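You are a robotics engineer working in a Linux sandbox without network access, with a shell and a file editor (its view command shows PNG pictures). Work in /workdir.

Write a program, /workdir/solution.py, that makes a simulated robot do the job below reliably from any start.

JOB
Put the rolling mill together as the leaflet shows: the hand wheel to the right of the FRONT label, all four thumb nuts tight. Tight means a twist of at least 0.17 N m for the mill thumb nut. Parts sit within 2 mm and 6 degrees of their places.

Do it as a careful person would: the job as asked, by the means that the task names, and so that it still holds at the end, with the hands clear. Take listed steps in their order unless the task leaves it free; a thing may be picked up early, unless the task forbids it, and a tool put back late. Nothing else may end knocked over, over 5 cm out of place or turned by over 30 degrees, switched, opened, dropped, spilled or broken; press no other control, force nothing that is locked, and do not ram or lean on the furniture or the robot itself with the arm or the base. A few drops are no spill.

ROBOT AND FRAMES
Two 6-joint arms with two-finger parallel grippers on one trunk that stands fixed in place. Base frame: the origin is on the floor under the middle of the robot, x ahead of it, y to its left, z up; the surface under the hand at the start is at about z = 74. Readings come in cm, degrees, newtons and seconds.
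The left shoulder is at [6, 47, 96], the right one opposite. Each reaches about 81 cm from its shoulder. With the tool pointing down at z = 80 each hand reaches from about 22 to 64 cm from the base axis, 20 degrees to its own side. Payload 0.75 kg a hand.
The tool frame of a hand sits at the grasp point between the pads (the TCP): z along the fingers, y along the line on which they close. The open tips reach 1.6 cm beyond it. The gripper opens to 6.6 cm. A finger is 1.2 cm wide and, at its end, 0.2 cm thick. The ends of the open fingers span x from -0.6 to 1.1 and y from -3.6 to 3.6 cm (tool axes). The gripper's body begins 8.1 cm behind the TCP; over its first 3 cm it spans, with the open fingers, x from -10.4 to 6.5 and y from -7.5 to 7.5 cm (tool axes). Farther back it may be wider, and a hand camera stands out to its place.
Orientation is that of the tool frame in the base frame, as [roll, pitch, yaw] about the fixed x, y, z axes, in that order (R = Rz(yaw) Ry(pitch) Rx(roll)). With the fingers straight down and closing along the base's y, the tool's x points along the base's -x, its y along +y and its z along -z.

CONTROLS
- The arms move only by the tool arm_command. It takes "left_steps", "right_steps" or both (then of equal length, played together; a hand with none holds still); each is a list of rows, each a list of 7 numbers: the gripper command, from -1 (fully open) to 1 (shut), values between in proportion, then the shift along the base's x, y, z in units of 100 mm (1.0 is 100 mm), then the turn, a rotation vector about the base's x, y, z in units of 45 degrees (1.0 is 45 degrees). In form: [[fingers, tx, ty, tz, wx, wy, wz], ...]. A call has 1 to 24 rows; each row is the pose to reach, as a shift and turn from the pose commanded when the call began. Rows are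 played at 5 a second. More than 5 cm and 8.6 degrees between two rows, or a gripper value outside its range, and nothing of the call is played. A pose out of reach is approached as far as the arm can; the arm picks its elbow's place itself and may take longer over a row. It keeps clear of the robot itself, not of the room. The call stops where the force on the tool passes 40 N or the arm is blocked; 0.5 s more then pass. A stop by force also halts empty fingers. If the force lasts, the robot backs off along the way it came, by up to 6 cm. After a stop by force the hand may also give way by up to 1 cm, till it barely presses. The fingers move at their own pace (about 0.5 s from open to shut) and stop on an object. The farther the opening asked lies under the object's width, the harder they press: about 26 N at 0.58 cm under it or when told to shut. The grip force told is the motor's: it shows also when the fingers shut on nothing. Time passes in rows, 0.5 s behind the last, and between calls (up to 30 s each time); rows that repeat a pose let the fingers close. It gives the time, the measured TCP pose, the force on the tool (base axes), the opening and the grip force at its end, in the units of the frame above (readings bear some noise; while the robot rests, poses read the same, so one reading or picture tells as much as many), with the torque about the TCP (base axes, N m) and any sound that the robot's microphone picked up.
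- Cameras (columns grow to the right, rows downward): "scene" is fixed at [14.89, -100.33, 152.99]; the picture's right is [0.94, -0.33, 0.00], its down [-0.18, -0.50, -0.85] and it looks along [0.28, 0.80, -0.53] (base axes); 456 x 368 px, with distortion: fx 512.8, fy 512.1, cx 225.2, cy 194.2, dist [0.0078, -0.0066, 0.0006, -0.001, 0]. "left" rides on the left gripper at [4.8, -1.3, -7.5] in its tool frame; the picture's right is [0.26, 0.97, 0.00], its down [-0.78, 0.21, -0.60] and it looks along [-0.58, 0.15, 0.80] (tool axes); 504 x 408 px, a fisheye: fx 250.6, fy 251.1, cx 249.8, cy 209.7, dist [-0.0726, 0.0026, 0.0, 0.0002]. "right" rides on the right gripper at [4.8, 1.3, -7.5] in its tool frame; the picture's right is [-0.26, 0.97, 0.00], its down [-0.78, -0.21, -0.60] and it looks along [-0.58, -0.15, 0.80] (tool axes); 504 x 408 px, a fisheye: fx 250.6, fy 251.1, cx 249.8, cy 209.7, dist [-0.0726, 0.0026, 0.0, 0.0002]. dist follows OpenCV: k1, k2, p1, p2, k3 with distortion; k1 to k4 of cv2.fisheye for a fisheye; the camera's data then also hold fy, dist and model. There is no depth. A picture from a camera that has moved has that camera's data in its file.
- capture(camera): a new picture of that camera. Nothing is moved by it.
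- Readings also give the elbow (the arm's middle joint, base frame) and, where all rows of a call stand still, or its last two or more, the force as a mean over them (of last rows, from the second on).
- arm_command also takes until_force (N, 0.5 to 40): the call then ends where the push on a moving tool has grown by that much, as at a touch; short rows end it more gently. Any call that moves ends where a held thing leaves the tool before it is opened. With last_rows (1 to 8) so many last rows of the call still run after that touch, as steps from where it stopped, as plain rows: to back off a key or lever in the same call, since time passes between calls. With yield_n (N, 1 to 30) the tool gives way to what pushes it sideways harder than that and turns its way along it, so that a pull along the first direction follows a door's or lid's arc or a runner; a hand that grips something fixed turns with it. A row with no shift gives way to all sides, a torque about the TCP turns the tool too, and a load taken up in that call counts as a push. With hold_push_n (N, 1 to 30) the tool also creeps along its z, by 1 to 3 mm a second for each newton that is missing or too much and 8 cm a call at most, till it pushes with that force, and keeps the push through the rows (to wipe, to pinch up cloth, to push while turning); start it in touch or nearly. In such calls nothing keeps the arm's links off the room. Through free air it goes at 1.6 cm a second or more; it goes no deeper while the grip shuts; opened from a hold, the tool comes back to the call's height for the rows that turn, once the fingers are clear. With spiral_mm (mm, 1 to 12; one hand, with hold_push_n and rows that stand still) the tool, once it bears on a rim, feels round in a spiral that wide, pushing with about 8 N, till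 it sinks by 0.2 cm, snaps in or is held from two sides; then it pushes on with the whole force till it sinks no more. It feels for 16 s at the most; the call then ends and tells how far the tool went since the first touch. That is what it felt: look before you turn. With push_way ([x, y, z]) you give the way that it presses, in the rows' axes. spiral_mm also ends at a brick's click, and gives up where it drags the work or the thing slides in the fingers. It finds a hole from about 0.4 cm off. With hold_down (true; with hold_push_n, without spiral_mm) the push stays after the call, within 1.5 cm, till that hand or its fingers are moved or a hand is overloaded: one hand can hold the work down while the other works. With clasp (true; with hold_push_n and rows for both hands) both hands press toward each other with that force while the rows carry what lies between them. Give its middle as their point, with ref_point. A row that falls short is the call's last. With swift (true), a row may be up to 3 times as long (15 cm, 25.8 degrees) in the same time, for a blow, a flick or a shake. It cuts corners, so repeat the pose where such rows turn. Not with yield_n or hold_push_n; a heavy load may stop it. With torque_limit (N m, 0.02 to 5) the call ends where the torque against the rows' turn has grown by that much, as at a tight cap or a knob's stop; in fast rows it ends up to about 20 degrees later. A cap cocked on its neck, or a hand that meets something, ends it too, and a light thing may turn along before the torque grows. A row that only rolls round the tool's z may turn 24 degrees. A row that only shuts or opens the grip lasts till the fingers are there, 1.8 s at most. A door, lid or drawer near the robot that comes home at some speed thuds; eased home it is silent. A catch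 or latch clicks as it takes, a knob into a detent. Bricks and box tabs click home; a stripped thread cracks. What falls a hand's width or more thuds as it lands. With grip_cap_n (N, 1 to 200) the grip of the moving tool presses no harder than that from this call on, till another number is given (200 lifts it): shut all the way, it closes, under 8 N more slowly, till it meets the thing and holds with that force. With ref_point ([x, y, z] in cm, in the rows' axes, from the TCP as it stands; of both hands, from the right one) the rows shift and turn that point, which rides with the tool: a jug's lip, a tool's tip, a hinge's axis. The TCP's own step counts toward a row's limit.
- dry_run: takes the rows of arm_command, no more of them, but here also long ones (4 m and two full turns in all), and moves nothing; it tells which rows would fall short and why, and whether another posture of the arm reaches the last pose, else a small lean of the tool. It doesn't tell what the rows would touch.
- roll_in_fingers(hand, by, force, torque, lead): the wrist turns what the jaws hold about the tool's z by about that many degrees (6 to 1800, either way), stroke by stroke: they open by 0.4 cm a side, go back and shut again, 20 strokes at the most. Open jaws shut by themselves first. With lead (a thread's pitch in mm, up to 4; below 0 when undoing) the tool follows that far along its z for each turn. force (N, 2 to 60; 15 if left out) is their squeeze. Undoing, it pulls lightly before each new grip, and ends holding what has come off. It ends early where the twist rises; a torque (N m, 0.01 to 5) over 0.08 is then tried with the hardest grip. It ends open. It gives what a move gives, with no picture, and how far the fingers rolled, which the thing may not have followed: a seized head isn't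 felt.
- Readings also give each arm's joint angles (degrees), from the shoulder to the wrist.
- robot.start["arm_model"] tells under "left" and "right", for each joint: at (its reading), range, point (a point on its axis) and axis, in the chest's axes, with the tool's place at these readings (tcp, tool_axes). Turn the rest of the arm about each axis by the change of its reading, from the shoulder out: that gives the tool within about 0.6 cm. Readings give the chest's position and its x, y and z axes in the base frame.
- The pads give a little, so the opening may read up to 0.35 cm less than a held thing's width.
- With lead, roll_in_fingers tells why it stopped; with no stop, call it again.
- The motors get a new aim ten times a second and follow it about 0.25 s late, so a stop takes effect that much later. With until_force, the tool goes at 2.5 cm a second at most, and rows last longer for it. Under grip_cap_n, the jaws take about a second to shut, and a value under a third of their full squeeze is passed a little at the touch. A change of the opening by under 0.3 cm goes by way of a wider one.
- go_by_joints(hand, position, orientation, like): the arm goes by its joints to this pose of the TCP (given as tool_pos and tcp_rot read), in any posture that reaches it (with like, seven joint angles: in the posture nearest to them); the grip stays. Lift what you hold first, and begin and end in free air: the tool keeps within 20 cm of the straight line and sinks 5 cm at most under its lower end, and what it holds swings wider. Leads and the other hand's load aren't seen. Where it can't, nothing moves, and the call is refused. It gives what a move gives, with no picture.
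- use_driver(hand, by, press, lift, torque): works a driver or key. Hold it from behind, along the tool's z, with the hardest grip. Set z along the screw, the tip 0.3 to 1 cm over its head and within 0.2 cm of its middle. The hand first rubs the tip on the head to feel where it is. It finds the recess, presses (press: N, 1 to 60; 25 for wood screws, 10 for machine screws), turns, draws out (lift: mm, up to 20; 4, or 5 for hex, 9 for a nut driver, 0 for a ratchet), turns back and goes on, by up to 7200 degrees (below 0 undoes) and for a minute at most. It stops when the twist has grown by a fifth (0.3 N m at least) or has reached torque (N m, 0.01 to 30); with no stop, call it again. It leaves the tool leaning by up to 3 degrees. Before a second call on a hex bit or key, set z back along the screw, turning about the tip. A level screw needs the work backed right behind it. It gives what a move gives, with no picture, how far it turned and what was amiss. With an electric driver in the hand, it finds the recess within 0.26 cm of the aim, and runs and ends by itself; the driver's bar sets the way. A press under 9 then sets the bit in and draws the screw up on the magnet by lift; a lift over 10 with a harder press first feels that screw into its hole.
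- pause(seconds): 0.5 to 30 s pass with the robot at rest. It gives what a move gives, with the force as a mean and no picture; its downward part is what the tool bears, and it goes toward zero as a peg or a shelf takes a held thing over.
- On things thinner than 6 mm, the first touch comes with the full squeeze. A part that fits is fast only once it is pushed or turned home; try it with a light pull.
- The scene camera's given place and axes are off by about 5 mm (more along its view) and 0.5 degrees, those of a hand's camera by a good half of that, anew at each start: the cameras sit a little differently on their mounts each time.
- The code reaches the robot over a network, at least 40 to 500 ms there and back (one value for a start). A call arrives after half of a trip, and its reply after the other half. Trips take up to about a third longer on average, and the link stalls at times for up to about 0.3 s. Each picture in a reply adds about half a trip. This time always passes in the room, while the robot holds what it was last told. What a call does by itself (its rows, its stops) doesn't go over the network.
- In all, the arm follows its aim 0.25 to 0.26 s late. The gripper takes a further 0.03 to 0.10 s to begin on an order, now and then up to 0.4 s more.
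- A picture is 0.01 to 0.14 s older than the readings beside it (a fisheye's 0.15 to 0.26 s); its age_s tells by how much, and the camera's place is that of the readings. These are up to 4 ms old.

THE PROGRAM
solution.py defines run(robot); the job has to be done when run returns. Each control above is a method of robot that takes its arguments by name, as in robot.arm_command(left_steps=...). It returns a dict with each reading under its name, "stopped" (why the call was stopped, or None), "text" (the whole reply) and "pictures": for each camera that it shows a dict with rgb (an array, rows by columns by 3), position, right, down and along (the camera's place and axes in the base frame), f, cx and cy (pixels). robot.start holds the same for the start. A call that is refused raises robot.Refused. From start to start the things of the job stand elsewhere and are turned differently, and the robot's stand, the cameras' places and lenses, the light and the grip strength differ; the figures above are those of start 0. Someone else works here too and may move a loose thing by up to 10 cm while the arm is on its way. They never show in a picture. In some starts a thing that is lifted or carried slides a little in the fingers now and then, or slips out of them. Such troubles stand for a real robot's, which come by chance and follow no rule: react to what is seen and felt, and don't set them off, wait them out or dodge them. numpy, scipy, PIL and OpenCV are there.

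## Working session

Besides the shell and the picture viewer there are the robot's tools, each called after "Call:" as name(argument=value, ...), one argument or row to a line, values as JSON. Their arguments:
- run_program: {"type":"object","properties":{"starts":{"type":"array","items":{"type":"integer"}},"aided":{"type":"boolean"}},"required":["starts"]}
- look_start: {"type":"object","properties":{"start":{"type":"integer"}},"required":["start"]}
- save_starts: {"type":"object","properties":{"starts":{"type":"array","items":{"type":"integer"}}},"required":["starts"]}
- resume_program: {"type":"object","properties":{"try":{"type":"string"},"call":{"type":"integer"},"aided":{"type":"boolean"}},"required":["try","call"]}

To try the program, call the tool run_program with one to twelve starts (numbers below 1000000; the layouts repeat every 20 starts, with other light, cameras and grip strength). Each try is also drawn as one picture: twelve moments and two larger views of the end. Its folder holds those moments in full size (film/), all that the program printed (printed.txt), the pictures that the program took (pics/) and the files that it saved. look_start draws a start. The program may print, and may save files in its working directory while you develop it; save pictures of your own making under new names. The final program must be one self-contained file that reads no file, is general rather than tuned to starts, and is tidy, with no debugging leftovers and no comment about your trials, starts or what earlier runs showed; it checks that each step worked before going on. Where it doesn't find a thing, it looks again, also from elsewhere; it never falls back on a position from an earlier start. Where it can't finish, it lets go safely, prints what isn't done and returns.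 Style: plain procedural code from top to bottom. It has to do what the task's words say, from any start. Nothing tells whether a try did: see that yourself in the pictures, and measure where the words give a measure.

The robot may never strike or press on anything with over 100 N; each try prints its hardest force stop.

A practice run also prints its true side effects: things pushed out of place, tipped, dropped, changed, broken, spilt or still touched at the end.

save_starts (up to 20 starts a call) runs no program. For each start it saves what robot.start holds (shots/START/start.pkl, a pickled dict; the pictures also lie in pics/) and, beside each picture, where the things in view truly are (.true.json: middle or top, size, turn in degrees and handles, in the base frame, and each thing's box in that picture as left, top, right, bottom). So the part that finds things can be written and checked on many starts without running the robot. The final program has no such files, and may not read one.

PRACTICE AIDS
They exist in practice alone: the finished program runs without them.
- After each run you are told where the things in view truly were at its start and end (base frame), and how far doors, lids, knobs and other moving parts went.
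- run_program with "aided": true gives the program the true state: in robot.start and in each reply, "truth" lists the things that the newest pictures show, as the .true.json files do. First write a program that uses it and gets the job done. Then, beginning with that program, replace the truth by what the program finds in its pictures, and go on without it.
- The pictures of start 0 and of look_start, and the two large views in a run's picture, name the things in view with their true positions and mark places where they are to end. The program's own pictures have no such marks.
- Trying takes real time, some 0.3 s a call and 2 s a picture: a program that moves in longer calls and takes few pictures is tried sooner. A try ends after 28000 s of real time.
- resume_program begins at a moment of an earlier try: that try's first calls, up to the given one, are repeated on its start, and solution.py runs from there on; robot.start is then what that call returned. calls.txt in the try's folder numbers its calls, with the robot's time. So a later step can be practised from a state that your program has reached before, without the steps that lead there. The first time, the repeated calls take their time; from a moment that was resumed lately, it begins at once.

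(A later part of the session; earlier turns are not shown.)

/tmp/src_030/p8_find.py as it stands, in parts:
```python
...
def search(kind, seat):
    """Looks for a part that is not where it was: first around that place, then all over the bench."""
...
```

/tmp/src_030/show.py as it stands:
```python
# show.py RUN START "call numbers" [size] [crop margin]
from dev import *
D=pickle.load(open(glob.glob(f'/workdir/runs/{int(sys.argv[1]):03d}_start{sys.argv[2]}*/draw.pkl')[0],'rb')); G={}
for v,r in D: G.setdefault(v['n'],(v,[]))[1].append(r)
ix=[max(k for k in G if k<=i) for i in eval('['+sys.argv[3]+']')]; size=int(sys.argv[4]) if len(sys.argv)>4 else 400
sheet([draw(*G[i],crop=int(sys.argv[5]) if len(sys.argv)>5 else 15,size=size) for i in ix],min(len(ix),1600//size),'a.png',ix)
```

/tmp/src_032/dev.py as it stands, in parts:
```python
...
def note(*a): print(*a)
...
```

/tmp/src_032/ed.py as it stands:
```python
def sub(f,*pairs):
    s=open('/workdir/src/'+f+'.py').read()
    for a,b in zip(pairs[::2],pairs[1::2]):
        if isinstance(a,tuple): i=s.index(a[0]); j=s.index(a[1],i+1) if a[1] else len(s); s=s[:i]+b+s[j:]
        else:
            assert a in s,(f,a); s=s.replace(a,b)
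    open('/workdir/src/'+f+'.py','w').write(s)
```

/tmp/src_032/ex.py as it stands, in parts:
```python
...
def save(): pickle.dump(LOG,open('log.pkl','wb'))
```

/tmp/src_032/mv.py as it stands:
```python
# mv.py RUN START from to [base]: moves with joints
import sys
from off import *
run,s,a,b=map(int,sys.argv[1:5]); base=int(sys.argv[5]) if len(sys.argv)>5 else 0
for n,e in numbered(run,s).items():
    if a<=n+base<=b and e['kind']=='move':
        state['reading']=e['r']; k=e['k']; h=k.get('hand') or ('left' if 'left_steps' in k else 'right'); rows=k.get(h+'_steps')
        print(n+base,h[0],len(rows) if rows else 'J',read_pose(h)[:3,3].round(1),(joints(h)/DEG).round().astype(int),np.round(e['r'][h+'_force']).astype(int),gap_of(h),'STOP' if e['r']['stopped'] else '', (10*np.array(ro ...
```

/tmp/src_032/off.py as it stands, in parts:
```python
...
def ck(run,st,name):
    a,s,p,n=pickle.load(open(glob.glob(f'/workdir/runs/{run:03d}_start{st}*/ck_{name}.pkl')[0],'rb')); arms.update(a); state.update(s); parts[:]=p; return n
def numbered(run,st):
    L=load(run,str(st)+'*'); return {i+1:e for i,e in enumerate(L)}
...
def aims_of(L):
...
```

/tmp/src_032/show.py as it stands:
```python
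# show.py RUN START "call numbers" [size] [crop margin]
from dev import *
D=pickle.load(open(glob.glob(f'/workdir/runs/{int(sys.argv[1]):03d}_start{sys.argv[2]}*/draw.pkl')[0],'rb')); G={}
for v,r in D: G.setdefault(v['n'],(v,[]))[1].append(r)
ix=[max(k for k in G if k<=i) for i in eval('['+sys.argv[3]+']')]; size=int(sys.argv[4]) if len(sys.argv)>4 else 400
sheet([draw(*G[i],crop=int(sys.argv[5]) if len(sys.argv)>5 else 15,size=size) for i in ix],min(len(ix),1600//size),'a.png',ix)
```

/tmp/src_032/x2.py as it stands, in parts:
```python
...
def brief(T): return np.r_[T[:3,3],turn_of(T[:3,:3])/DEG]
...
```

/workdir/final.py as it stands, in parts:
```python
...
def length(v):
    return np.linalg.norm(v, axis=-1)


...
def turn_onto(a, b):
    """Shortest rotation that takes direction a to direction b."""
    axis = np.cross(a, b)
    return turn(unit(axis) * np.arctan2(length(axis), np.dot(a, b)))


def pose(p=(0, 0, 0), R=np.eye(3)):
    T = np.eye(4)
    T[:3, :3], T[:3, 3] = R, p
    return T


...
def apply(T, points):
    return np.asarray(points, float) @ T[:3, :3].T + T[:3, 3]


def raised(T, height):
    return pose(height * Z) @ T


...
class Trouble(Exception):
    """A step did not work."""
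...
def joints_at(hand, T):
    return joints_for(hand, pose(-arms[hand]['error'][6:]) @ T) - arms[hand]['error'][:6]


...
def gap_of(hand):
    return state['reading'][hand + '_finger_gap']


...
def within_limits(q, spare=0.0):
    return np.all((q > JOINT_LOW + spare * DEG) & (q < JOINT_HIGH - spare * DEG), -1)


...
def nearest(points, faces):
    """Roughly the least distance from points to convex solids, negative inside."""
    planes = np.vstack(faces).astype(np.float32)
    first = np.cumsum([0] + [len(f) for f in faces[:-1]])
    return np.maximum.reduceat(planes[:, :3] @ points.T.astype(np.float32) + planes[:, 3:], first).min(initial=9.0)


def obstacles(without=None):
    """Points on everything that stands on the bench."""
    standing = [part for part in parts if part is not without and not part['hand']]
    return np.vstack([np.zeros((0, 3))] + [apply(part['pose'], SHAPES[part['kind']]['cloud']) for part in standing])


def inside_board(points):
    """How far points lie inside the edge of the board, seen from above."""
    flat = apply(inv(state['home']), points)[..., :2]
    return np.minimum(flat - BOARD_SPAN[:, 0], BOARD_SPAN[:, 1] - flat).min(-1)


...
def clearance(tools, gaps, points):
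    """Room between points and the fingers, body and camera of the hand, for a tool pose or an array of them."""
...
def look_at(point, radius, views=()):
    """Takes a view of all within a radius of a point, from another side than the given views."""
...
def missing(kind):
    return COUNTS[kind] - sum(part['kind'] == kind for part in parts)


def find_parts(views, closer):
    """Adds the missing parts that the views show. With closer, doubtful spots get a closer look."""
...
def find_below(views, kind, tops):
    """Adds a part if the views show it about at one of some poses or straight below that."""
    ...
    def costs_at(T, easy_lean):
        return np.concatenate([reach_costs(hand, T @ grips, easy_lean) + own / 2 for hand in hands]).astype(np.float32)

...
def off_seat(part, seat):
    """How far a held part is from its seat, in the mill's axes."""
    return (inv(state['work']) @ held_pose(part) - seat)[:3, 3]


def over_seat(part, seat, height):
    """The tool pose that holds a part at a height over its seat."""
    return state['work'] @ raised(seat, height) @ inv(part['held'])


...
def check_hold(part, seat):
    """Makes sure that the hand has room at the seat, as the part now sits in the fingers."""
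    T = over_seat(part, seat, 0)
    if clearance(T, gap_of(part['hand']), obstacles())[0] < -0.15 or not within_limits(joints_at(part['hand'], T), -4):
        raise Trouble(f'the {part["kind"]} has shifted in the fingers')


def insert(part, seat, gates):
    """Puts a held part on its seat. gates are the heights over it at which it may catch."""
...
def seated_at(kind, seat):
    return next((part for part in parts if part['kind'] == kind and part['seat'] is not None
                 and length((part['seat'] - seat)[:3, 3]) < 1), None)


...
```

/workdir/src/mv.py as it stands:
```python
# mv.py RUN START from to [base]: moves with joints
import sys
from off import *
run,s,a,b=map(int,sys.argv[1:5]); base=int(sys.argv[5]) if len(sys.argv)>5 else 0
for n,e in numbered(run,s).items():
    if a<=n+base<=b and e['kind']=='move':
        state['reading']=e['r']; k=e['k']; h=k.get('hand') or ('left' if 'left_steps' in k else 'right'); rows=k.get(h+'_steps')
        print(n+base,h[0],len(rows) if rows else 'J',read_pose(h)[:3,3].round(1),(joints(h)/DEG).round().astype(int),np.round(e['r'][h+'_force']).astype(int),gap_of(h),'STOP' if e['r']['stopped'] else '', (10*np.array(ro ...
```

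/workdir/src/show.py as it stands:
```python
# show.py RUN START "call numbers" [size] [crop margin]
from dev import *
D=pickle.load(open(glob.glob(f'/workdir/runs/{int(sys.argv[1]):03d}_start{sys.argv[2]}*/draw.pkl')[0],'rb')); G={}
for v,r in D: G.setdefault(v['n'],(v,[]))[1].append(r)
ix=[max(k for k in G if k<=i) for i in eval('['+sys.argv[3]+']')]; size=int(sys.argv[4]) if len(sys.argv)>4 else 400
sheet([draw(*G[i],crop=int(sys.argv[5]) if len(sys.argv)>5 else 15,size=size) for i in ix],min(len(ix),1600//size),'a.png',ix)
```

```bash
cd /workdir; ./lg 34 169 527 548;  ./lg 34 169 730 748; cd src; export OMP_NUM_THREADS=1 OPENBLAS_NUM_THREADS=1; cat tr.py; python3 tr.py 34 169 540 730 nut | cut -c1-200 | awk 'NR%6==1'; python3 show.py 34 169 "537,562,735"
```

```text
527 pick .62 [41.74 -7.79 75.35 3.86 -7.53 -.52] [-.17 .02 -.25 -1.14 .74 -.69]
533 held .54 [.17 -.02 -.19 -.83 4.91 -.12] 2.25
536 held .57 [.09 .03 -.06 -.82 5.76 -1.9] 2.25
536 mill .63 370 [.05 .02 -.1 .33 -.05 -.01]
536 line [.15 .05 2.5] [5.73 -1.12 2.29]
538 held .59 [.01 .01 -.02 -.51 -.2 -.06] 2.25
538 mill .61 317 [.01 .01 -.01 .05 .03 .09]
538 line [-.83 -1.18 .98] [-.42 -.52 .15]
540 held .59 [.01 .01 -.01 -.33 .12 -.37] 2.25
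540 mill .59 318 [.01 -.03 .01 -.04 .07 -.05]
540 line [-.74 -1.18 1.08] [.13 -.61 .14]
542 held .58 [-.01 -.01 .01 -.15 -.13 .91] 2.25
542 mill .60 317 [-.02 -.01 -.04 -.01 .06 -.03]
542 line [-.89 -1.25 .98] [-.16 -.1 -1.05]
544 lower 1.00 [0. -.05 .46] [.0, .7, .3] 2.2
545 !! arm_command stopped in row 10 (right hand): the held thing left the tool; the commanded pose is now the measured one []
545 TROUBLE the nut slipped from the fingers
732 held .63 [.02 .01 -.01 .52 3.56 -.15] 2.29
734 held .54 [.01 -.01 -.03 -.27 -.21 -.61] 2.29
734 mill .51 472 [-.04 .05 -.05 .1 .19 -.16]
734 line [.18 .07 2.35] [-.2 -.56 1.57]
736 held .58 [.01 -0. -0. .07 -.13 -.21] 2.29
736 mill .52 466 [-.03 -.05 -0. -.11 .09 -.15]
736 line [.1 .08 1.56] [-.01 -.53 .58]
737 lower 1.00 [.05 .12 1.42] [-5.7, 8.3, 5.6] 2.29
742 line [.14 -.05 1.38]
742 room .80
743 lower .20 [.22 -.14 1.19] [-.7, 2.2, 22.4] 2.29
744 feel [.21 -.15 1.16] [3.8, -2.1, 20.7] 2.29
745 lower -.00 [.22 -.19 1.09] [-4.3, 5.8, 21.1] 2.29
746 feel [.18 -.14 1.07] [-2.1, 1.5, 17.4] 2.29
746 RETRY
748 held .57 [.01 .02 -.24 -.13 -2.96 -1.58] 2.29
748 mill .52 460 [.02 .01 .04 .1 -.02 .2]
748 line [-.03 .09 1.46] [-2.07 -1.76 1.25]
# tr.py RUN START from to name-part : true poses in the pictures' replies
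import sys
from off import *
run,s,a,b=map(int,sys.argv[1:5]); last=None
for n,e in numbered(run,s).items():
    if a<=n<=b and e['kind']=='pic':
        x=[(t['centre'],t['yaw'],t['tilt']) for t in e['truth'] or () if sys.argv[5] in t['name']]
        if x!=last: print(n,e['h'],x)
        last=x
540 right [([44.3, 13.1, 87.5], -164.0, 0), ([41.5, 23.0, 75.5], -62.0, 0), ([44.7, 4.7, 87.5], -90.0, 0), ([35.5, 3.1, 88.6], 26.0, 3)]
```

View /workdir/runs/034_start169/film.png

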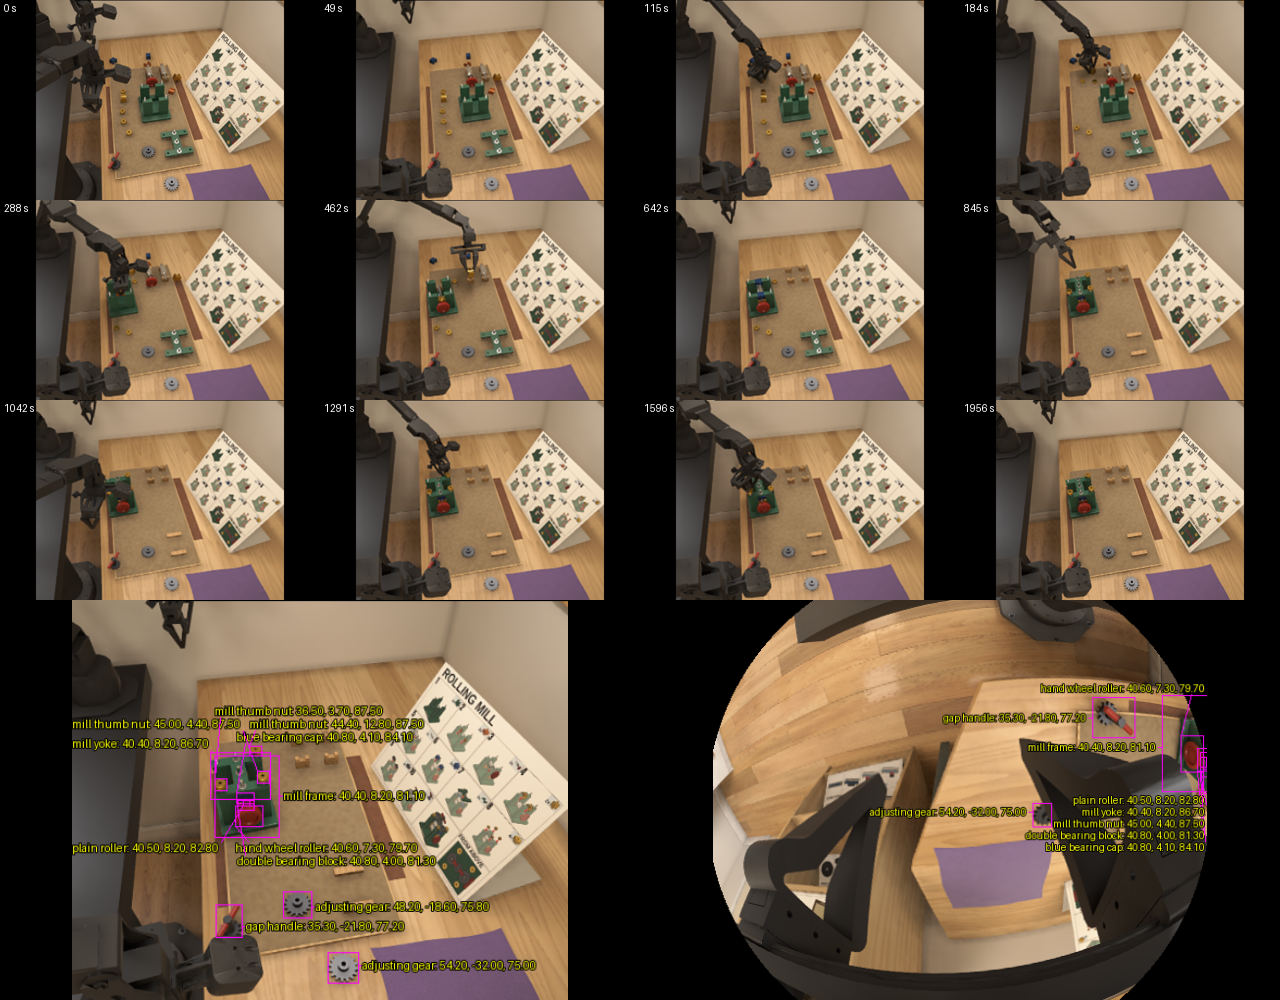

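```bash
cd /workdir/src; export OMP_NUM_THREADS=1 OPENBLAS_NUM_THREADS=1; python3 mv.py 34 169 524 552; cat > t37.py <<'EOF'
from off import *
L=numbered(34,169)
for n,h,a,q,f,g,ff in aims_of(L):
    if 523<n<546: print(n,h,a/DEG,(q-a)/DEG)
print(L[537]['r']['text']); print(np.array(L[537]['k']['right_steps']))
for k in (11,12): ck(34,169,k); print(arms['right']['lags']/DEG,arms['right']['error'][:6]/DEG,brief(state['work']),[brief(p['pose'])[:3] for p in parts if p['kind']=='nut'])
EOF
python3 t37.py
```

```text
525 l 13 [31.6 42.8 99.8] [  7 -20 123   3  73  -3] [ 6 -2  2] 6.59  
526 r 17 [42.3 -8.2 81.4] [49 46 66 -6 70  2] [-7 -8  1] 6.57  
528 r 2 [42.3 -8.  81.3] [49 46 65 -7 70  2] [ -7 -10   2] 3.87  
529 r 4 [42.3 -8.1 76.7] [49 52 64 -7 67  3] [ -8 -10   2] 3.87  
530 r 1 [42.3 -8.2 76.4] [49 52 64 -7 67  3] [-6 -6  4] 3.87  
531 r 2 [42.2 -8.1 76.4] [49 52 64 -7 67  3] [-1 -1  4] 2.25  
532 r 4 [42.3 -8.1 79.2] [49 50 64 -7 70  2] [ 2  1 -5] 2.25  
534 r 24 [36.4  3.3 92.4] [ 59  57  24   0  97 139] [ -7 -14  -2] 2.25  
535 r 3 [36.6  3.8 90.7] [ 59  58  25   0  95 142] [-4 -6  0] 2.25  
537 r 3 [35.7  2.6 89.3] [ 60  60  24  -3  99 145] [ -6 -10  -1] 2.25  
539 r 2 [35.8  2.6 89.4] [ 60  60  24  -2  99 145] [ 8 15 -1] 2.25  
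541 r 2 [35.6  2.5 89.3] [ 60  60  24  -2  99 145] [-4 -5  0] 2.25  
543 r 2 [35.7  2.4 89.6] [ 59  59  24  -1 100 144] [-1  0 -3] 2.25  
544 r 6 [36.5  3.7 88.7] [ 59  60  24  -1  95 144] [0 1 0] 2.2  
545 r 10 [35.3  0.2 84.4] [ 59  65  24  -2 104 144] [-3 -5  1] 0.0 STOP [[-0.1, -0.1, -0.3], [-0.3, -0.4, -0.9], [-0.6, -0.9, -1.8], [-0.9, -1.3, -2.7], [-1.2, -1.8, -3.5], [-1.6, -2.3, -4.3]]
546 r 2 [35.5  0.4 84.2] [ 59  65  24  -2 103 144] [ 5  7 -1] 1.01  
547 r 12 [35.  -0.5 94.2] [ 59  55  24  -2 109 145] [-1 -3  2] 1.01  
548 r J [34.8 -0.8 93.4] [ 59  56  24  -2 109 144] [10 16  0] 1.01  
549 r 24 [ 42.8 -23.6 101.8] [34 19 73 -3 94 73] [10  7  2] 1.01  
550 r 24 [ 30.8 -44.9  99.6] [  8 -19 122  -4  77  -2] [6 3 3] 1.01  
551 r 1 [ 30.6 -45.2  99.4] [  7 -20 123  -4  77  -3] [6 2 2] 1.01  
552 l J [31.4 43.  99.7] [  7 -21 123   3  73  -3] [4 0 0] 6.59  
525 left [  6.62 -20.88 122.73   3.11  73.27  -2.91] [ 0.22  0.65  0.14  0.11 -0.06 -0.47]
526 right [49.54 45.87 64.49 -6.39 69.86  2.07] [-0.39  0.32  1.2   0.19 -0.16 -0.26]
528 right [49.54 45.87 64.49 -6.39 69.86  2.07] [-0.18  0.62  0.75 -0.12 -0.08  0.05]
529 right [48.95 51.36 63.42 -6.48 66.87  2.94] [ 0.35  0.44  1.   -0.15 -0.12 -0.01]
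530 right [49.3  51.68 63.86 -6.89 66.66  2.39] [-0.04  0.53  0.37  0.27  0.26  0.38]
531 right [49.3  51.68 63.86 -6.89 66.66  2.39] [-0.    0.5   0.45  0.25  0.09  0.24]
532 right [49.31 47.31 62.87 -6.46 70.16  2.05] [ 0.    2.4   0.65 -0.11  0.15  0.39]
534 right [ 59.25  55.55  24.15  -0.2   96.48 139.68] [-0.25  0.99  0.   -0.21  0.38 -0.31]
535 right [ 59.18  57.32  24.15  -0.22  94.87 141.89] [-0.17  0.57  0.62  0.05 -0.22 -0.36]
537 right [ 60.29  58.57  24.15  -2.77  98.72 145.03] [-0.3   1.04  0.    0.11  0.2  -0.51]
539 right [ 59.41  56.92  24.15  -1.84  98.78 144.51] [ 0.31  2.59  0.   -0.33  0.09  0.22]
541 right [ 59.31  58.51  24.15  -1.49  99.19 145.21] [ 0.3   1.13  0.   -0.14  0.04 -0.2 ]
543 right [ 59.23  56.89  24.15  -1.31  99.22 143.72] [0.21 2.48 0.   0.07 0.31 0.16]
544 right [ 59.49  58.89  24.15  -1.32  94.7  143.5 ] [-0.01  1.28  0.   -0.09  0.19  0.24]
clock: 805.1
left_tool_pos: [31.52, 42.95, 99.65]
left_tcp_rot: [-177.1, 4.2, 170.9]
left_force: [2.7, -0.7, 0.8]
left_wrist_torque: [-0.01, 0.05, -0.06]
left_finger_gap: 6.59
left_finger_force: 0.0
left_joint angles: [6.6, -20.3, 0.0, 123.1, 3.2, 73.3, -3.4]
left_elbow: [1.19, 47.59, 126.21]
right_tool_pos: [35.7, 2.59, 89.33]
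right_tcp_rot: [179.4, 3.7, 95.1]
right_force: [-6.1, -10.5, -1.4]
right_wrist_torque: [0.07, -0.01, 0.13]
right_finger_gap: 2.25
right_finger_force: 33.5
right_joint angles: [60.0, 59.7, 0.0, 24.0, -2.7, 98.9, 144.5]
right_elbow: [20.5, -21.99, 106.0]
right joints allow a turn about the tool's z of: [30.0, -320.0]
chest position: [0.01, -0.02, 95.98]
chest axes: [[1.0, 0.0, 0.0], [0.0, 1.0, 0.0], [0.0, 0.0, 1.0]]
[[ 1.   -0.05 -0.05 -0.07 -0.06  0.01 -0.03]
 [ 1.   -0.07 -0.09 -0.1  -0.1   0.01 -0.04]
 [ 1.   -0.09 -0.11 -0.13 -0.12  0.01 -0.06]]
[[ 0.29  2.02  0.73  0.01  0.05  0.35]
 [-0.3   0.79 -0.02 -0.21  0.   -0.35]] [-0.51 -0.05  0.11  3.88 -1.04  2.93] [39.93  9.66 75.09  0.43  0.25  3.71] [array([40.95, 23.78, 75.5 ]), array([44.55,  5.65, 87.71]), array([46.94, 22.43, 75.5 ]), array([41.87, -7.83, 75.62])]
[[ 0.29  2.02  0.73  0.01  0.05  0.35]
 [-0.3   0.79 -0.02 -0.21  0.   -0.35]] [-0.51 -0.05  0.11  3.88 -1.04  2.93] [39.92  9.54 75.   -0.32  0.14  3.72] [array([40.95, 23.78, 75.5 ]), array([44.52,  5.69, 87.68]), array([43.97, 14.07, 87.65]), array([41.87, -7.83, 75.62])]
```

```bash
cd /workdir/src; cat > t38.py <<'EOF'
import glob,re,sys,collections
S=collections.defaultdict(list)
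for run in eval(sys.argv[1]):
  for f in sorted(glob.glob(f'/workdir/runs/{run:03d}_*/out.txt')):
    cur=None
    for l in open(f):
        m=re.search(r'plan (\w+) .* (left|right) seat lean (\d+) (\d+)',l)
        if ' plan ' in l or 'CHECKPOINT' in l:
            if cur: S[cur[0]].append(cur[1])
            cur=None
        if m: cur=[(m[1],m[2][0],min(int(m[4])//12*12,36)),'']
        elif cur:
            if ' feel ' in l: cur[1]+='f'
            if 'RETRY' in l: cur[1]+='R'
            if 'TROUBLE' in l and not re.search('not where it was|slipped',l): cur[1]+='T'
for k in sorted(S): v=S[k]; print(k,len(v),'feels %.1f'%(sum(x.count('f') for x in v)/len(v)),[x.replace('f','') for x in v if x.replace('f','')])
EOF
python3 t38.py "[31,32,34]"
```

```text
('bronze', 'l', 0) 40 feels 0.4 []
('bronze', 'r', 0) 4 feels 1.5 []
('cap', 'l', 0) 43 feels 0.5 ['T', 'T', 'T', 'T', 'T', 'T', 'T', 'T']
('cap', 'l', 24) 2 feels 1.0 []
('cap', 'r', 12) 1 feels 0.0 []
('cap', 'r', 24) 2 feels 0.5 []
('double', 'l', 0) 37 feels 0.6 []
('double', 'l', 12) 1 feels 0.0 []
('double', 'l', 24) 1 feels 0.0 []
('double', 'r', 0) 1 feels 3.0 []
('double', 'r', 12) 1 feels 4.0 []
('double', 'r', 24) 1 feels 2.0 []
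('gear', 'l', 0) 7 feels 0.9 []
('gear', 'l', 12) 2 feels 0.5 []
('gear', 'l', 24) 1 feels 0.0 []
('gear', 'r', 0) 3 feels 0.7 []
('gear', 'r', 12) 5 feels 0.4 []
('gear', 'r', 24) 10 feels 0.8 []
('gear', 'r', 36) 2 feels 1.0 []
('handle', 'l', 0) 3 feels 1.7 []
('handle', 'l', 12) 1 feels 2.0 []
('handle', 'r', 12) 3 feels 1.0 ['R']
('handle', 'r', 24) 8 feels 1.1 []
('nut', 'l', 0) 61 feels 1.2 ['RR', 'T', 'T', 'R', 'RRRRT', 'RRRRT', 'RRRRT', 'RRRRT', 'RRRRT']
('nut', 'l', 24) 2 feels 1.0 []
('nut', 'r', 0) 11 feels 0.8 ['TT']
('nut', 'r', 12) 2 feels 1.5 []
('nut', 'r', 24) 9 feels 0.0 ['TT', 'T', 'T']
('roller', 'l', 0) 20 feels 0.2 ['T']
('wheel', 'l', 0) 20 feels 0.7 ['T', 'R']
('wheel', 'r', 0) 3 feels 0.0 ['T', 'T', 'T']
('yoke', 'l', 0) 5 feels 0.8 []
('yoke', 'l', 12) 1 feels 0.0 []
('yoke', 'r', 12) 5 feels 1.8 ['R', 'R']
('yoke', 'r', 24) 7 feels 1.9 []
('yoke', 'r', 36) 2 feels 4.5 ['R']
```

```bash
cd /workdir/runs/033_start168; ls . film; sed -n '835,838p' calls.txt | cut -c1-400; grep -n -i "stop" calls.txt | grep -v -i torque | cut -c1-250 | head; cd ../..; grep -hE "SEATED (gear|handle)" runs/03[24]*/out.txt | sed 's/.*SEATED//' | tr -s ' ' | cut -c1-110 | head -40
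```

```text
.:
calls.txt
film
film.png
printed.txt
solution.py

film:
00_0s.png
01_51s.png
02_112s.png
03_204s.png
04_317s.png
05_488s.png
06_711s.png
07_877s.png
08_1084s.png
09_1410s.png
10_1735s.png
11_2127s.png
835 1386.1 s arm_command
836 1387.6 s arm_command
837 1387.8 s capture
838 1391.9 s arm_command
 gear 0.52 179 [-0. 0.02 0.02] [0.52 0.09] ([45.6, 9.7, 87.4], -10.0, 0)
 gear 0.48 175 [-0.01 -0. 0.04] [0.48 0.09] ([45.3, 18.0, 87.4], 125.0, 0)
 handle 0.57 171 [-0.04 0.03 0.05] [0.57 0.1 0.26] ([45.5, 13.9, 88.8], -89.0, 0)
 gear 0.56 179 [-0.06 0. 0.17] [0.56 0.09] ([39.9, 5.7, 87.4], -54.0, 0)
 gear 0.53 177 [-0.02 -0.02 0.02] [0.53 0.08] ([39.8, 14.1, 87.4], 56.0, 0)
 handle 0.63 122 [-0.01 -0.01 0.03] [0.63 0.21 0.6 ] ([39.9, 9.9, 88.8], 91.0, 0)
 gear 0.56 143 [ 0.03 -0. -0.02] [0.56 0.11] ([37.2, 3.6, 87.4], 148.0, 0)
 gear 0.49 179 [-0.03 0.01 0.02] [0.49 0.07] ([36.7, 12.0, 87.4], 149.0, 0)
 handle 0.45 173 [-0. -0.04 0.09] [0.45 0.1 0.21] ([37.0, 7.8, 88.8], -87.0, 0)
 gear 0.50 177 [ 0.02 0.03 -0.01] [0.5 0.09] ([40.3, 5.3, 87.4], -145.0, 0)
 gear 0.51 178 [ 0. 0.04 -0. ] [0.51 0.09] ([40.0, 13.7, 87.4], 14.0, 0)
 handle 0.59 125 [0.01 0.03 0.06] [0.59 0.2 0.57] ([40.1, 9.5, 88.8], 91.0, 0)
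 gear 0.51 182 [ 0. -0.01 0.02] [0.51 0.09] ([40.9, 5.3, 87.4], 37.0, 0)
 gear 0.53 144 [ 0.02 -0.02 -0. ] [0.53 0.14] ([40.6, 13.6, 87.4], -144.0, 0)
 handle 0.40 175 [-0.02 -0.08 0.06] [0.4 0.05 0.12] ([40.7, 9.5, 88.8], -88.0, 0)
 gear 0.50 175 [-0. -0.02 0.03] [0.5 0.1] ([39.2, 3.6, 87.4], -144.0, 0)
 gear 0.53 178 [ 0.04 0.04 -0.03] [0.53 0.1 ] ([38.9, 12.0, 87.4], 17.0, 0)
 handle 0.63 125 [0. 0.01 0. ] [0.63 0.23 0.61] ([39.0, 7.9, 88.8], 92.0, 0)
 gear 0.53 181 [ 0.03 0.04 -0.05] [0.53 0.07] ([40.5, 5.6, 87.4], -121.0, 0)
 gear 0.52 176 [ 0.02 0.03 -0.02] [0.52 0.06] ([40.2, 13.9, 87.4], -77.0, 0)
 handle 0.60 126 [0.01 0.04 0.03] [0.6 0.24 0.58] ([40.4, 9.8, 88.8], -88.0, 0)
 gear 0.47 180 [-0.01 0.02 0.03] [0.47 0.1 ] ([40.2, 5.7, 87.4], -54.0, 0)
 gear 0.48 179 [0.01 0.03 0.01] [0.48 0.06] ([40.0, 14.1, 87.4], -10.0, 0)
 handle 0.57 123 [-0. 0.03 0.01] [0.57 0.2 0.55] ([40.1, 9.9, 88.8], 92.0, 0)
 gear 0.52 177 [ 0. -0.03 0.03] [0.52 0.11] ([40.1, 5.6, 87.4], -100.0, 0)
 gear 0.48 169 [-0.02 -0.02 0.07] [0.48 0.11] ([39.9, 14.0, 87.4], -102.0, 0)
 handle 0.59 124 [0. 0. 0.02] [0.59 0.19 0.58] ([40.0, 9.9, 88.8], 91.0, 0)
 gear 0.54 154 [-0.02 0.01 0.02] [0.54 0.12] ([38.5, 4.3, 87.4], -10.0, 0)
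 gear 0.49 182 [-0.01 -0.01 0.03] [0.49 0.08] ([38.2, 12.7, 87.4], -167.0, 0)
 handle 0.54 124 [-0. 0.02 0.04] [0.54 0.2 0.52] ([38.4, 8.5, 88.8], 91.0, 0)
 gear 0.45 160 [0.02 0.01 0.02] [0.45 0.11] ([49.1, 13.8, 87.4], 78.0, 0)
 gear 0.54 179 [ 0.04 -0.01 -0.02] [0.54 0.09] ([49.1, 22.2, 87.4], 79.0, 0)
 handle 0.55 167 [ 0.01 -0.02 0.03] [0.55 0.18 0.53] ([49.1, 17.9, 88.8], -90.0, 0)
```

```bash
cd /workdir; python3 -c "
from PIL import Image
ims=[Image.open('runs/033_start168/film/'+f) for f in ('09_1410s.png','10_1735s.png')]
print(ims[0].size); w,h=ims[0].size
o=Image.new('RGB',(1400,700))
for k,i in enumerate(ims): o.paste(i.crop((int(w*.15),int(h*.2),int(w*.15+h*.6),int(h*.8))).resize((700,700),Image.LANCZOS),(700*k,0))
o.save('v/a.png')"; awk '$1>840 && $1<1130{printf "%s%s ", substr($4,1,1), ($1%20==0?"["$1":"int($2)"]":"")}' runs/033_start168/calls.txt | tr -d ' '
```

```text
(640, 400)
caaaaaaaaacacaaaaaaa[860:1427]aaaaacaaaaaaaacacaaa[880:1468]aacaagaaaagaaagaaaga[900:1510]aaaaaaacacacaaaaaaaa[920:1552]acacacacacaaaaaaaaaa[940:1579]aacacacacaaaaaaaaaaa[960:1612]acacacacaaaaaaaaaaaa[980:1643]cacacacaaaaaaaaaaaag[1000:1673]aaaaacacacaaaaaaacac[1020:1712]acaaaaaaaaaacaaaaaaa[1040:1742]aaaaaaacaaaaaaaaaaaa[1060:1793]caaaaaaacagaaaaaagaa[1080:1833]acaacacaaaaacacacaaa[1100:1866]aaaaaacaaaaaaaaaaaac[1120:1907]aaaaaaaaa
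```

View /workdir/v/a.png

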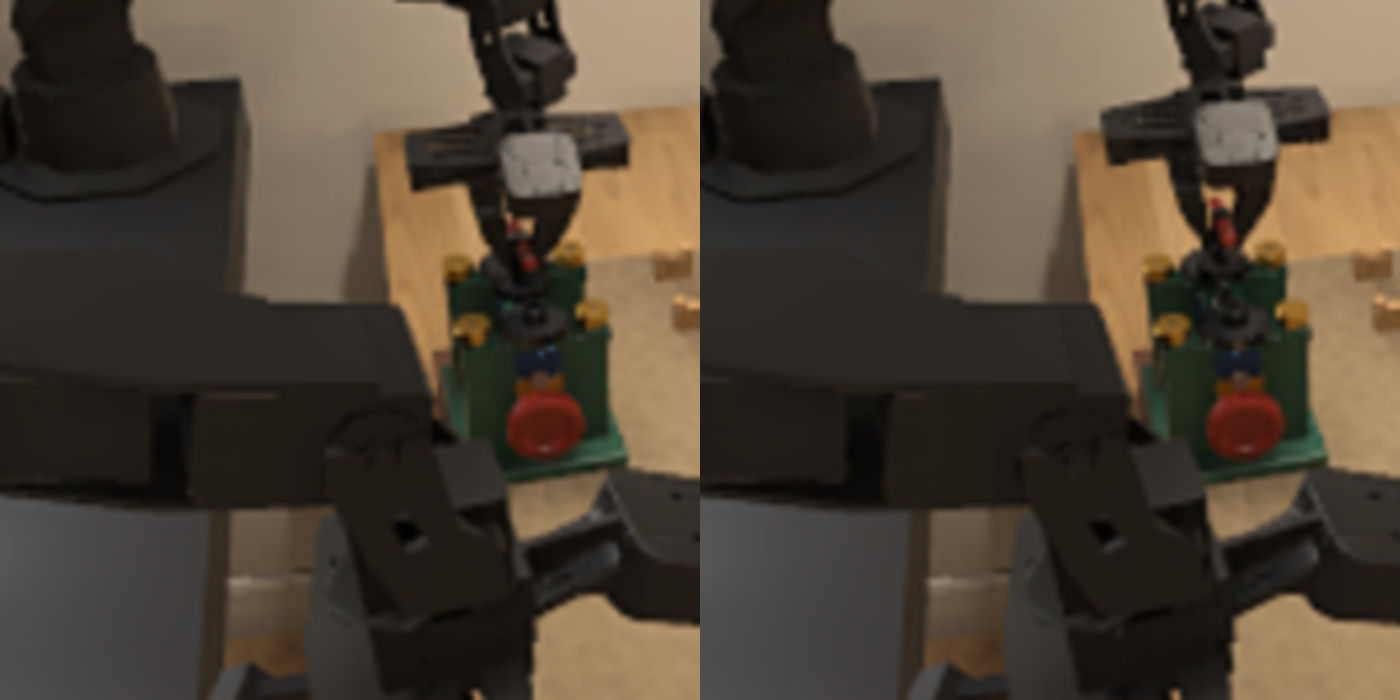

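```bash
cd /workdir/src; export OMP_NUM_THREADS=1 OPENBLAS_NUM_THREADS=1
cat > /tmp/e1.py <<'EOF'
import sys; sys.path.insert(0,'/workdir/src')
from ed import sub
sub('p4_eye',"share < 0.45:","share < 0.55 - 0.03 * state['tries']:")
sub('p8_find',"if inside_board(spot) > -22]","if on_bench(spot)]",
"def resting(kind):",'''def on_bench(spot):
    """Whether a spot is on the bench, which ends a little in front of the board."""
    return inside_board(spot) > -22 and apply(inv(state['home']), spot)[0] > BOARD_SPAN[0, 0] - 6.5


def resting(kind):''',
("def grounded(kind, T):","def new_part"),'''def grounded(kind, T):
    """The pose of a part that seems to be just over or under the ground, moved onto it. If it has nothing to lean on, level."""
    points, up = apply(T, SHAPES[kind]['cloud']), T[:3, :3] @ np.round(0.53 * T[2, :3])
    if kind in ROLLERS:
        return T
    if up.any() and min(abs(inside_board(points)).min(), cKDTree(obstacles()).query(points)[0].min()) > 1.0:
        T = pose(T[:3, 3], turn_onto(up, Z) @ T[:3, :3])
        points = apply(T, SHAPES[kind]['cloud'])
    gap = (points[:, 2] - np.where(inside_board(points) > 0.3, BOARD, TABLE)).min()
    return raised(T, -gap) if abs(gap) < 0.6 else T


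def overlap(a, b):
    """Whether two parts would take up the same room."""
    return length((a['pose'] - b['pose'])[:3, 3]) < 1.8 * (a['kind'] == b['kind']) or any(
        nearest(apply(inv(p['pose']) @ q['pose'], SHAPES[q['kind']]['cloud']), SHAPES[p['kind']]['faces']) < -0.3
        for p, q in ((a, b), (b, a)))


''',
("    seats = sorted((state['work']","def search_bench"),'''    seat = min((state['work'] @ seats[0] for name, seats, _ in STEPS if name == kind and not seated_at(kind, seats[0])),
               key=lambda seat: length((seat - T)[:3, 3]))
    places = [(raised(seat, 3), BOARD + 11)] * int(length((T - state['work'])[:2, 3]) < 12) + [(T, BOARD)]
    for top, height in places:
        if missing(kind):
            point, radius = np.r_[top[:2, 3], height], 2 + SIGNS[kind][2] + state['troubles'] % 3
            views = [look_at(point, radius)]
            views.append(look_at(point, radius + 4, views))
            find_below(views, kind, [T] + [top] * (top is not T))
            find_parts(views, False)


''')
sub('p9_plan',"+ (np.minimum(q[:, 2] / DEG - 52, 0) / 20) ** 2\n","\n        cost += 2.5 * (np.minimum(q[:, 2] / DEG - 52, 0) / easy_lean) ** 2\n",", 15])) \n",", 15]))\n","costs_at(T, 18)","costs_at(T, 16)")
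sub('p5_motion',"    return q + step, miss - rates @ step\n","    step = step / max(1, abs(step[:3]).max() / (3 * DEG))\n    return q + step, miss - rates @ step\n")
sub('pa_steps',("def check_hold","def insert"),'',"def line_up(",'''def check_hold(part, seat, height):
    """Makes sure that the hand has room at the seat and reaches a height over it, as the part now sits in the fingers."""
    hand, tools = part['hand'], np.array([over_seat(part, seat, 0), over_seat(part, seat, height)])
    note('  room %.2f' % clearance(tools[0], gap_of(hand), obstacles())[0])  # dev
    if clearance(tools[0], gap_of(hand), obstacles())[0] < -0.15 or not within_limits(joints_at(hand, tools), -3.5).all():
        raise Trouble(f'the {part["kind"]} has shifted in the fingers')


def line_up(''',"                check_hold(part, seat)\n","","        if np.all(abs(off_seat(part, seat) - (height","        check_hold(part, seat, height)\n        if np.all(abs(off_seat(part, seat) - (height")
sub('pb_run',"    for _ in range(8):\n        if length((state['work']","    for _ in range(12):\n        if length((state['work']")
EOF
python3 /tmp/e1.py;  python3 t16.py "[0,1,2,3,4,5,6,7,8]" & python3 t16.py "[9,10,12,13,14,15,16,17,18,19]"; wait; cd ..; n=$(./lg 34 179 | grep -m1 "TROUBLE" | cut -d' ' -f1); ./lg 34 179 $((n-12)) $((n+45)) | cut -c1-150; cd src; python3 mv.py 34 179 $((n-8)) $n; python3 tr.py 34 179 $((n-12)) $((n+45)) yoke
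```

```text
9 [40. 10.] 4| brL(13.1) brL(8.1) doL(9.9) yoR!(30) geR(7.6) haR!(30) 13
0 [40. 10.] 4| brL(7.7) caL!(35) yoR!(40) geR!(40) 16
10 [40. 10.] 4| yoR!(30) geR(7.5) haR!(30) 12
12 [42. 12.] 3| brL(10.9) caL!(30) haL(7.1) nuL(6.3) yoR(15.2) geR(6.0) 15
1 [40. 10.] 7| doL(15.9) yoR!(30) geR(6.8) haR!(30) 31
13 [40. 10.] 6| yoR(29.2) yoL(16.0) geR(7.5) haR!(30) 9
14 [40. 10.] 4| brL(18.3) yoR!(30) geR(7.0) haR!(30) 12
2 [45. 15.] 4| brL(20.4) yoR!(55) geR(6.8) geR(6.9) haR(6.8) 14
3 [40. 10.] 5| caL(11.8) yoR!(35) geR(7.6) haR!(30) 9
4 [42. 12.] 3| brL(9.2) caL!(35) yoR!(40) haR(5.6) 7
15 [40. 10.] 5| brL(10.8) caL(14.3) yoR!(30) geR(7.4) haR!(30) 19
16 [40. 10.] 7| brL(11.2) yoR(29.8) yoL(16.0) geR(6.5) haR!(30) 9
5 [42. 12.] 4| doL(8.1) caL(8.4) caL(9.2) yoR!(40) geR!(30) geR(6.3) haR(5.5) 13
6 [40. 10.] 5| caL!(30) yoR!(30) geL!(30) haR!(30) 9
17 [38.  8.] 4| caR!(30) geR!(30) 9
7 [40. 10.] 4| brL(10.8) nuL(7.0) nuR(9.0) yoR(22.4) geR(7.6) haR!(30) 16
18 [38.  8.] 4| brL(12.1) doL(10.6) yoR(19.5) geR!(30) 23
8 [40. 10.] 5| yoR(29.1) yoL(16.1) geR(7.5) 9
19 [48. 19.] 2| doL(8.3) yoL(20.3) haR(5.4) 5
325 held .60 [-.02 .02 -0. -1.67 .02 .05] 2.41
325 mill .55 188 [-.02 .02 .04 .11 .29 .06]
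325 home [.06 .03 .04]
329 mill .56 242 [.03 -.04 -.01 -.15 -.26 -.12]
329 SEATED cap .52 80 [.1 .05 .01] [.52 .15 .24] ([49.0, 22.2, 84.1], -90.0, 0)
329 CHECKPOINT 9 cpu 26 clock 519.8
329 plan yoke [57.41 -5.55 76.97 13.52 7.41 125.58] cost 21.4 left [57.37 58.51 75.35 -0. -0. -90.] lean 49 55 .7 3
332 pick .61 [57.32 -5.39 77.15 14.09 7.07 126.19] [.2 0. .16 -.02 -.46 .68]
336 gap .0 .7
337 TROUBLE the yoke was missed
347 below yoke .21 [58.52 -5.99 76.91 9.98 6.36 129.34]
347 find yoke False .72 [59.56 -7.24 76.86 10.55 7.5 129.48]
347 plan yoke [59.56 -7.24 76.65 10.55 7.5 129.48] cost 22.6 right [39.13 -1.42 76.15 -0. -0. -150.] lean 26 35 .7 3
347 plan gear [41.16 -3.61 75.83 -.42 .4 8.37] cost 7.2 left [40.03 31.58 75.8 0. 0. 30.] lean 10 10 2.0 18
352 pick .57 [41.11 -3.57 75.89 -.4 .23 8.52] [-.04 .05 .07 .01 -.17 .15]
360 held .40 [-0. .01 -.03 -.13 .05 -.35] 1.91
365 down [-.05 .07 .11 .05 .07 .08]
367 plan nut [35.52 2.56 75.52 -1.32 -.3 3.27] cost 5.5 left [31.33 6.11 75.5 0. 0. 0.] lean 1 0 2.35 18
369 pick .70 [35.57 2.53 75.49 -.15 .41 4.74] [.05 -.02 -.03 1.2 .66 1.47]
375 held .56 [.13 .01 -.2 .45 -.46 -.71] 2.29
378 down [.09 -.24 .19 -.37 -.36 .14]
380 plan yoke [59.56 -7.24 76.65 10.55 7.5 129.48] cost 15.6 right [40.62 -2.93 76.15 -0. -0. -150.] lean 26 35 .7 3
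330 l 24 [57.   1.3 95.2] [39 52 34 11 60 -4] [-16  13  -4] 6.61  
331 l 19 [57.7 -4.6 82.4] [ 41  65  39  27  32 -29] [ 3 -1  4] 6.61  
333 l 2 [57.7 -4.6 82.3] [ 41  66  39  28  33 -29] [0 0 3] 2.26  
334 l 4 [56.8 -5.1 78.5] [ 42  69  40  29  28 -31] [ 3 -2  3] 2.26  
335 l 1 [56.8 -5.1 78.3] [ 42  69  40  30  28 -31] [-6  4  4] 2.26  
336 l 2 [57.  -5.  78.2] [ 42  69  40  29  28 -31] [ 4 -2  2] 0.0  
337 l 2 [57.  -5.  78.2] [ 42  69  40  30  28 -32] [0 2 3] 2.2  
325 left [([58.1, -5.0, 77.1], 38.0, 13)]
344 right [([60.3, -6.7, 76.7], 41.0, 10)]
```

```bash
cd /workdir/src; cat > t39.py <<'EOF'
import glob,re,sys,collections,numpy as np
np.set_printoptions(precision=2,suppress=True,linewidth=200)
S=collections.defaultdict(list)
for run in eval(sys.argv[1]):
  for f in sorted(glob.glob(f'/workdir/runs/{run:03d}_*/out.txt')):
    if '166' in f: continue
    pk=None
    for l in open(f):
        m=re.search(r'plan (\w+) .* (left|right) ',l)
        if m: k=m[1]
        m=re.search(r'pick ([\d.]+) \[(.*?)\] \[(.*?)\]',l)
        if m: pk=np.r_[float(m[1]),np.array(m[3].split(),float)[2]]
        m=re.search(r'held ([\d.]+) \[(.*?)\]',l)
        if m and pk is not None: S[k].append(np.r_[np.array(m[2].split(),float),pk,float(m[1])]); pk=None
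for k,v in S.items(): v=np.array(v); print(k,len(v),np.median(v,0),v.std(0)[[0,2,4,5,7]],'corr %.2f'%np.corrcoef(v[:,2],v[:,7])[0,1],np.sort(v[:,6])[:3],np.sort(v[:,8])[:3])
EOF
python3 t39.py "[31,32,34]"
```

```text
gear 36 [-0.03 -0.01 -0.04  0.11 -0.01  0.09  0.54  0.01  0.45] [0.05 0.04 0.54 1.03 0.08] corr -0.08 [0.27 0.39 0.43] [0.33 0.35 0.37]
cap 63 [ 0.    0.01 -0.06  0.06  0.15 -0.14  0.69  0.01  0.55] [0.08 0.1  1.56 1.56 0.13] corr 0.57 [0.37 0.42 0.42] [0.25 0.32 0.37]
bronze 62 [ 0.    0.01 -0.04  0.05  0.04 -0.03  0.62  0.04  0.66] [0.11 0.07 2.04 1.8  0.08] corr 0.24 [0.45 0.48 0.49] [0.28 0.52 0.54]
nut 128 [ 0.03  0.01 -0.1  -0.04  1.99 -0.02  0.57  0.01  0.64] [0.08 0.07 2.41 0.4  0.09] corr 0.50 [0.43 0.43 0.46] [0.1  0.48 0.52]
wheel 23 [ 0.04  0.01 -0.12 -0.17  0.76  0.07  0.57  0.26  0.59] [0.07 0.11 1.15 0.49 0.24] corr -0.64 [0.29 0.3  0.5 ] [0.09 0.09 0.31]
double 52 [-0.01  0.01 -0.03  0.24  0.23 -0.01  0.6   0.05  0.6 ] [0.07 0.07 0.68 0.97 0.1 ] corr -0.17 [0.43 0.47 0.51] [0.45 0.5  0.51]
roller 18 [-0.01  0.01 -0.02  0.24  0.03 -0.1   0.57  0.12  0.53] [0.04 0.07 0.41 0.17 0.1 ] corr -0.24 [0.53 0.53 0.54] [0.48 0.48 0.49]
yoke 29 [ 0.    0.   -0.02 -0.1  -0.03  0.03  0.7   0.14  0.6 ] [0.11 0.08 0.31 0.44 0.1 ] corr -0.33 [0.64 0.65 0.65] [0.33 0.51 0.53]
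handle 22 [ 0.01 -0.01 -0.09 -0.08 -0.31  0.02  0.56  0.06  0.44] [0.05 0.03 0.42 0.41 0.09] corr 0.21 [0.38 0.47 0.48] [0.31 0.32 0.33]
```

```bash
cd /workdir/src; export OMP_NUM_THREADS=1 OPENBLAS_NUM_THREADS=1; cat t26.py | head -20; python3 t26.py 25 30 31 32 34 2>&1 | cut -c1-200 | tail -30
```

```text
from off import *
import re,sys
for d in sorted(sum((glob.glob(f'/workdir/runs/{int(r):03d}*') for r in sys.argv[1:]),[])):
    txt=open(d+'/out.txt').read(); ev=re.findall(r'\[(\d+) \d+s\] TROUBLE the (\w+) slipped',txt)
    if not ev: continue
    L=pickle.load(open(d+'/log.pkl','rb'))
    for n,kind in ev[:4]:
        n=int(n); e=L[n-1]; h='left' if 'left_steps' in e['k'] else 'right'
        j=n-2
        while L[j]['kind']=='pic' or L[j]['r'][h+'_finger_force']>10: j-=1
        t=next((x for x in L[n:] if x['kind']=='pic'),None); p=np.array(e['r'][h+'_tool_pos'])
        tr=min((x for x in (t and t['truth'] or ()) if KIND.get(x['name'])==kind),key=lambda x:length(x['centre']-p),default=None)
        print(d[-12:],n,kind,'picked',np.round(L[j]['r'][h+'_tool_pos']),'lost',p.round(),tr and (tr['centre'],tr['tilt']))
/025_start43 309 roller picked [62. 24. 80.] lost [62. 24. 82.] ([62.7, 24.1, 77.9], 11)
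/025_start44 165 bronze picked [63. 33. 77.] lost [64. 33. 80.] ([62.8, 33.4, 75.3], 28)
/025_start44 435 yoke picked [ 49. -23.  77.] lost [42. 10. 89.] ([41.8, 12.1, 86.7], 0)
/030_start64 244 double picked [27. 26. 77.] lost [27. 25. 81.] ([27.5, 25.2, 75.5], 0)
/030_start67 382 cap picked [64. 38. 77.] lost [63. 38. 94.] ([62.0, 38.3, 75.2], 0)
/030_start67 633 nut picked [46.  3. 88.] lost [45.  3. 91.] ([45.7, 3.9, 87.0], 0)
/030_start67 646 nut picked [46.  4. 89.] lost [45.  3. 92.] ([45.7, 3.9, 87.0], 0)
/030_start67 661 nut picked [46.  4. 88.] lost [46.  3. 92.] ([45.7, 3.9, 87.0], 0)
/030_start74 595 nut picked [46.  5. 88.] lost [45.  5. 91.] ([45.3, 4.7, 87.2], 0)
/030_start74 609 nut picked [46.  5. 89.] lost [45.  5. 91.] ([45.3, 4.7, 87.3], 0)
/030_start74 624 nut picked [46.  5. 89.] lost [46.  5. 91.] ([45.3, 4.7, 87.3], 0)
/030_start74 638 nut picked [46.  5. 88.] lost [45.  5. 91.] ([45.3, 4.7, 87.3], 0)
/031_start61 93 bronze picked [36. -3. 77.] lost [36. -1. 93.] ([34.3, -3.6, 75.4], 21)
/031_start61 147 double picked [33.  7. 77.] lost [33.  7. 81.] ([31.8, 5.9, 75.5], 0)
/031_start61 288 wheel picked [55. 23. 79.] lost [56. 23. 83.] ([55.3, 23.3, 77.9], 11)
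/031_start65 170 bronze picked [31. 32. 77.] lost [34. 29. 94.] ([31.1, 29.5, 75.6], 0)
/031_start78 81 bronze picked [28. -2. 78.] lost [28. -1. 79.] ([27.8, -2.9, 74.8], 0)
/031_start78 233 bronze picked [32. 40. 76.] lost [32. 40. 79.] ([31.7, 39.7, 74.8], 0)
/031_start78 421 cap picked [39. 21. 78.] lost [40.  9. 94.] ([40.1, 21.4, 76.0], 0)
/031_start78 566 yoke picked [ 42. -19.  77.] lost [ 43. -19.  80.] ([42.5, -19.2, 76.1], 0)
032_start142 638 nut picked [50. 32. 77.] lost [42. 17. 92.] ([49.5, 18.2, 87.5], 0)
032_start151 530 nut picked [43. 28. 80.] lost [43. 28. 80.] ([42.6, 28.5, 75.5], 0)
034_start166 232 nut picked [40.  9. 77.] lost [40. 36. 78.] ([41.5, 30.5, 75.8], 48)
034_start166 425 double picked [61. 35. 78.] lost [61. 35. 81.] ([59.4, 35.2, 75.9], 20)
034_start169 545 nut picked [42. -8. 76.] lost [35.  0. 84.] ([36.1, 4.3, 87.5], 0)
034_start177 288 double picked [33. 38. 77.] lost [36. 35. 94.] ([31.0, 35.1, 75.6], 90)
```

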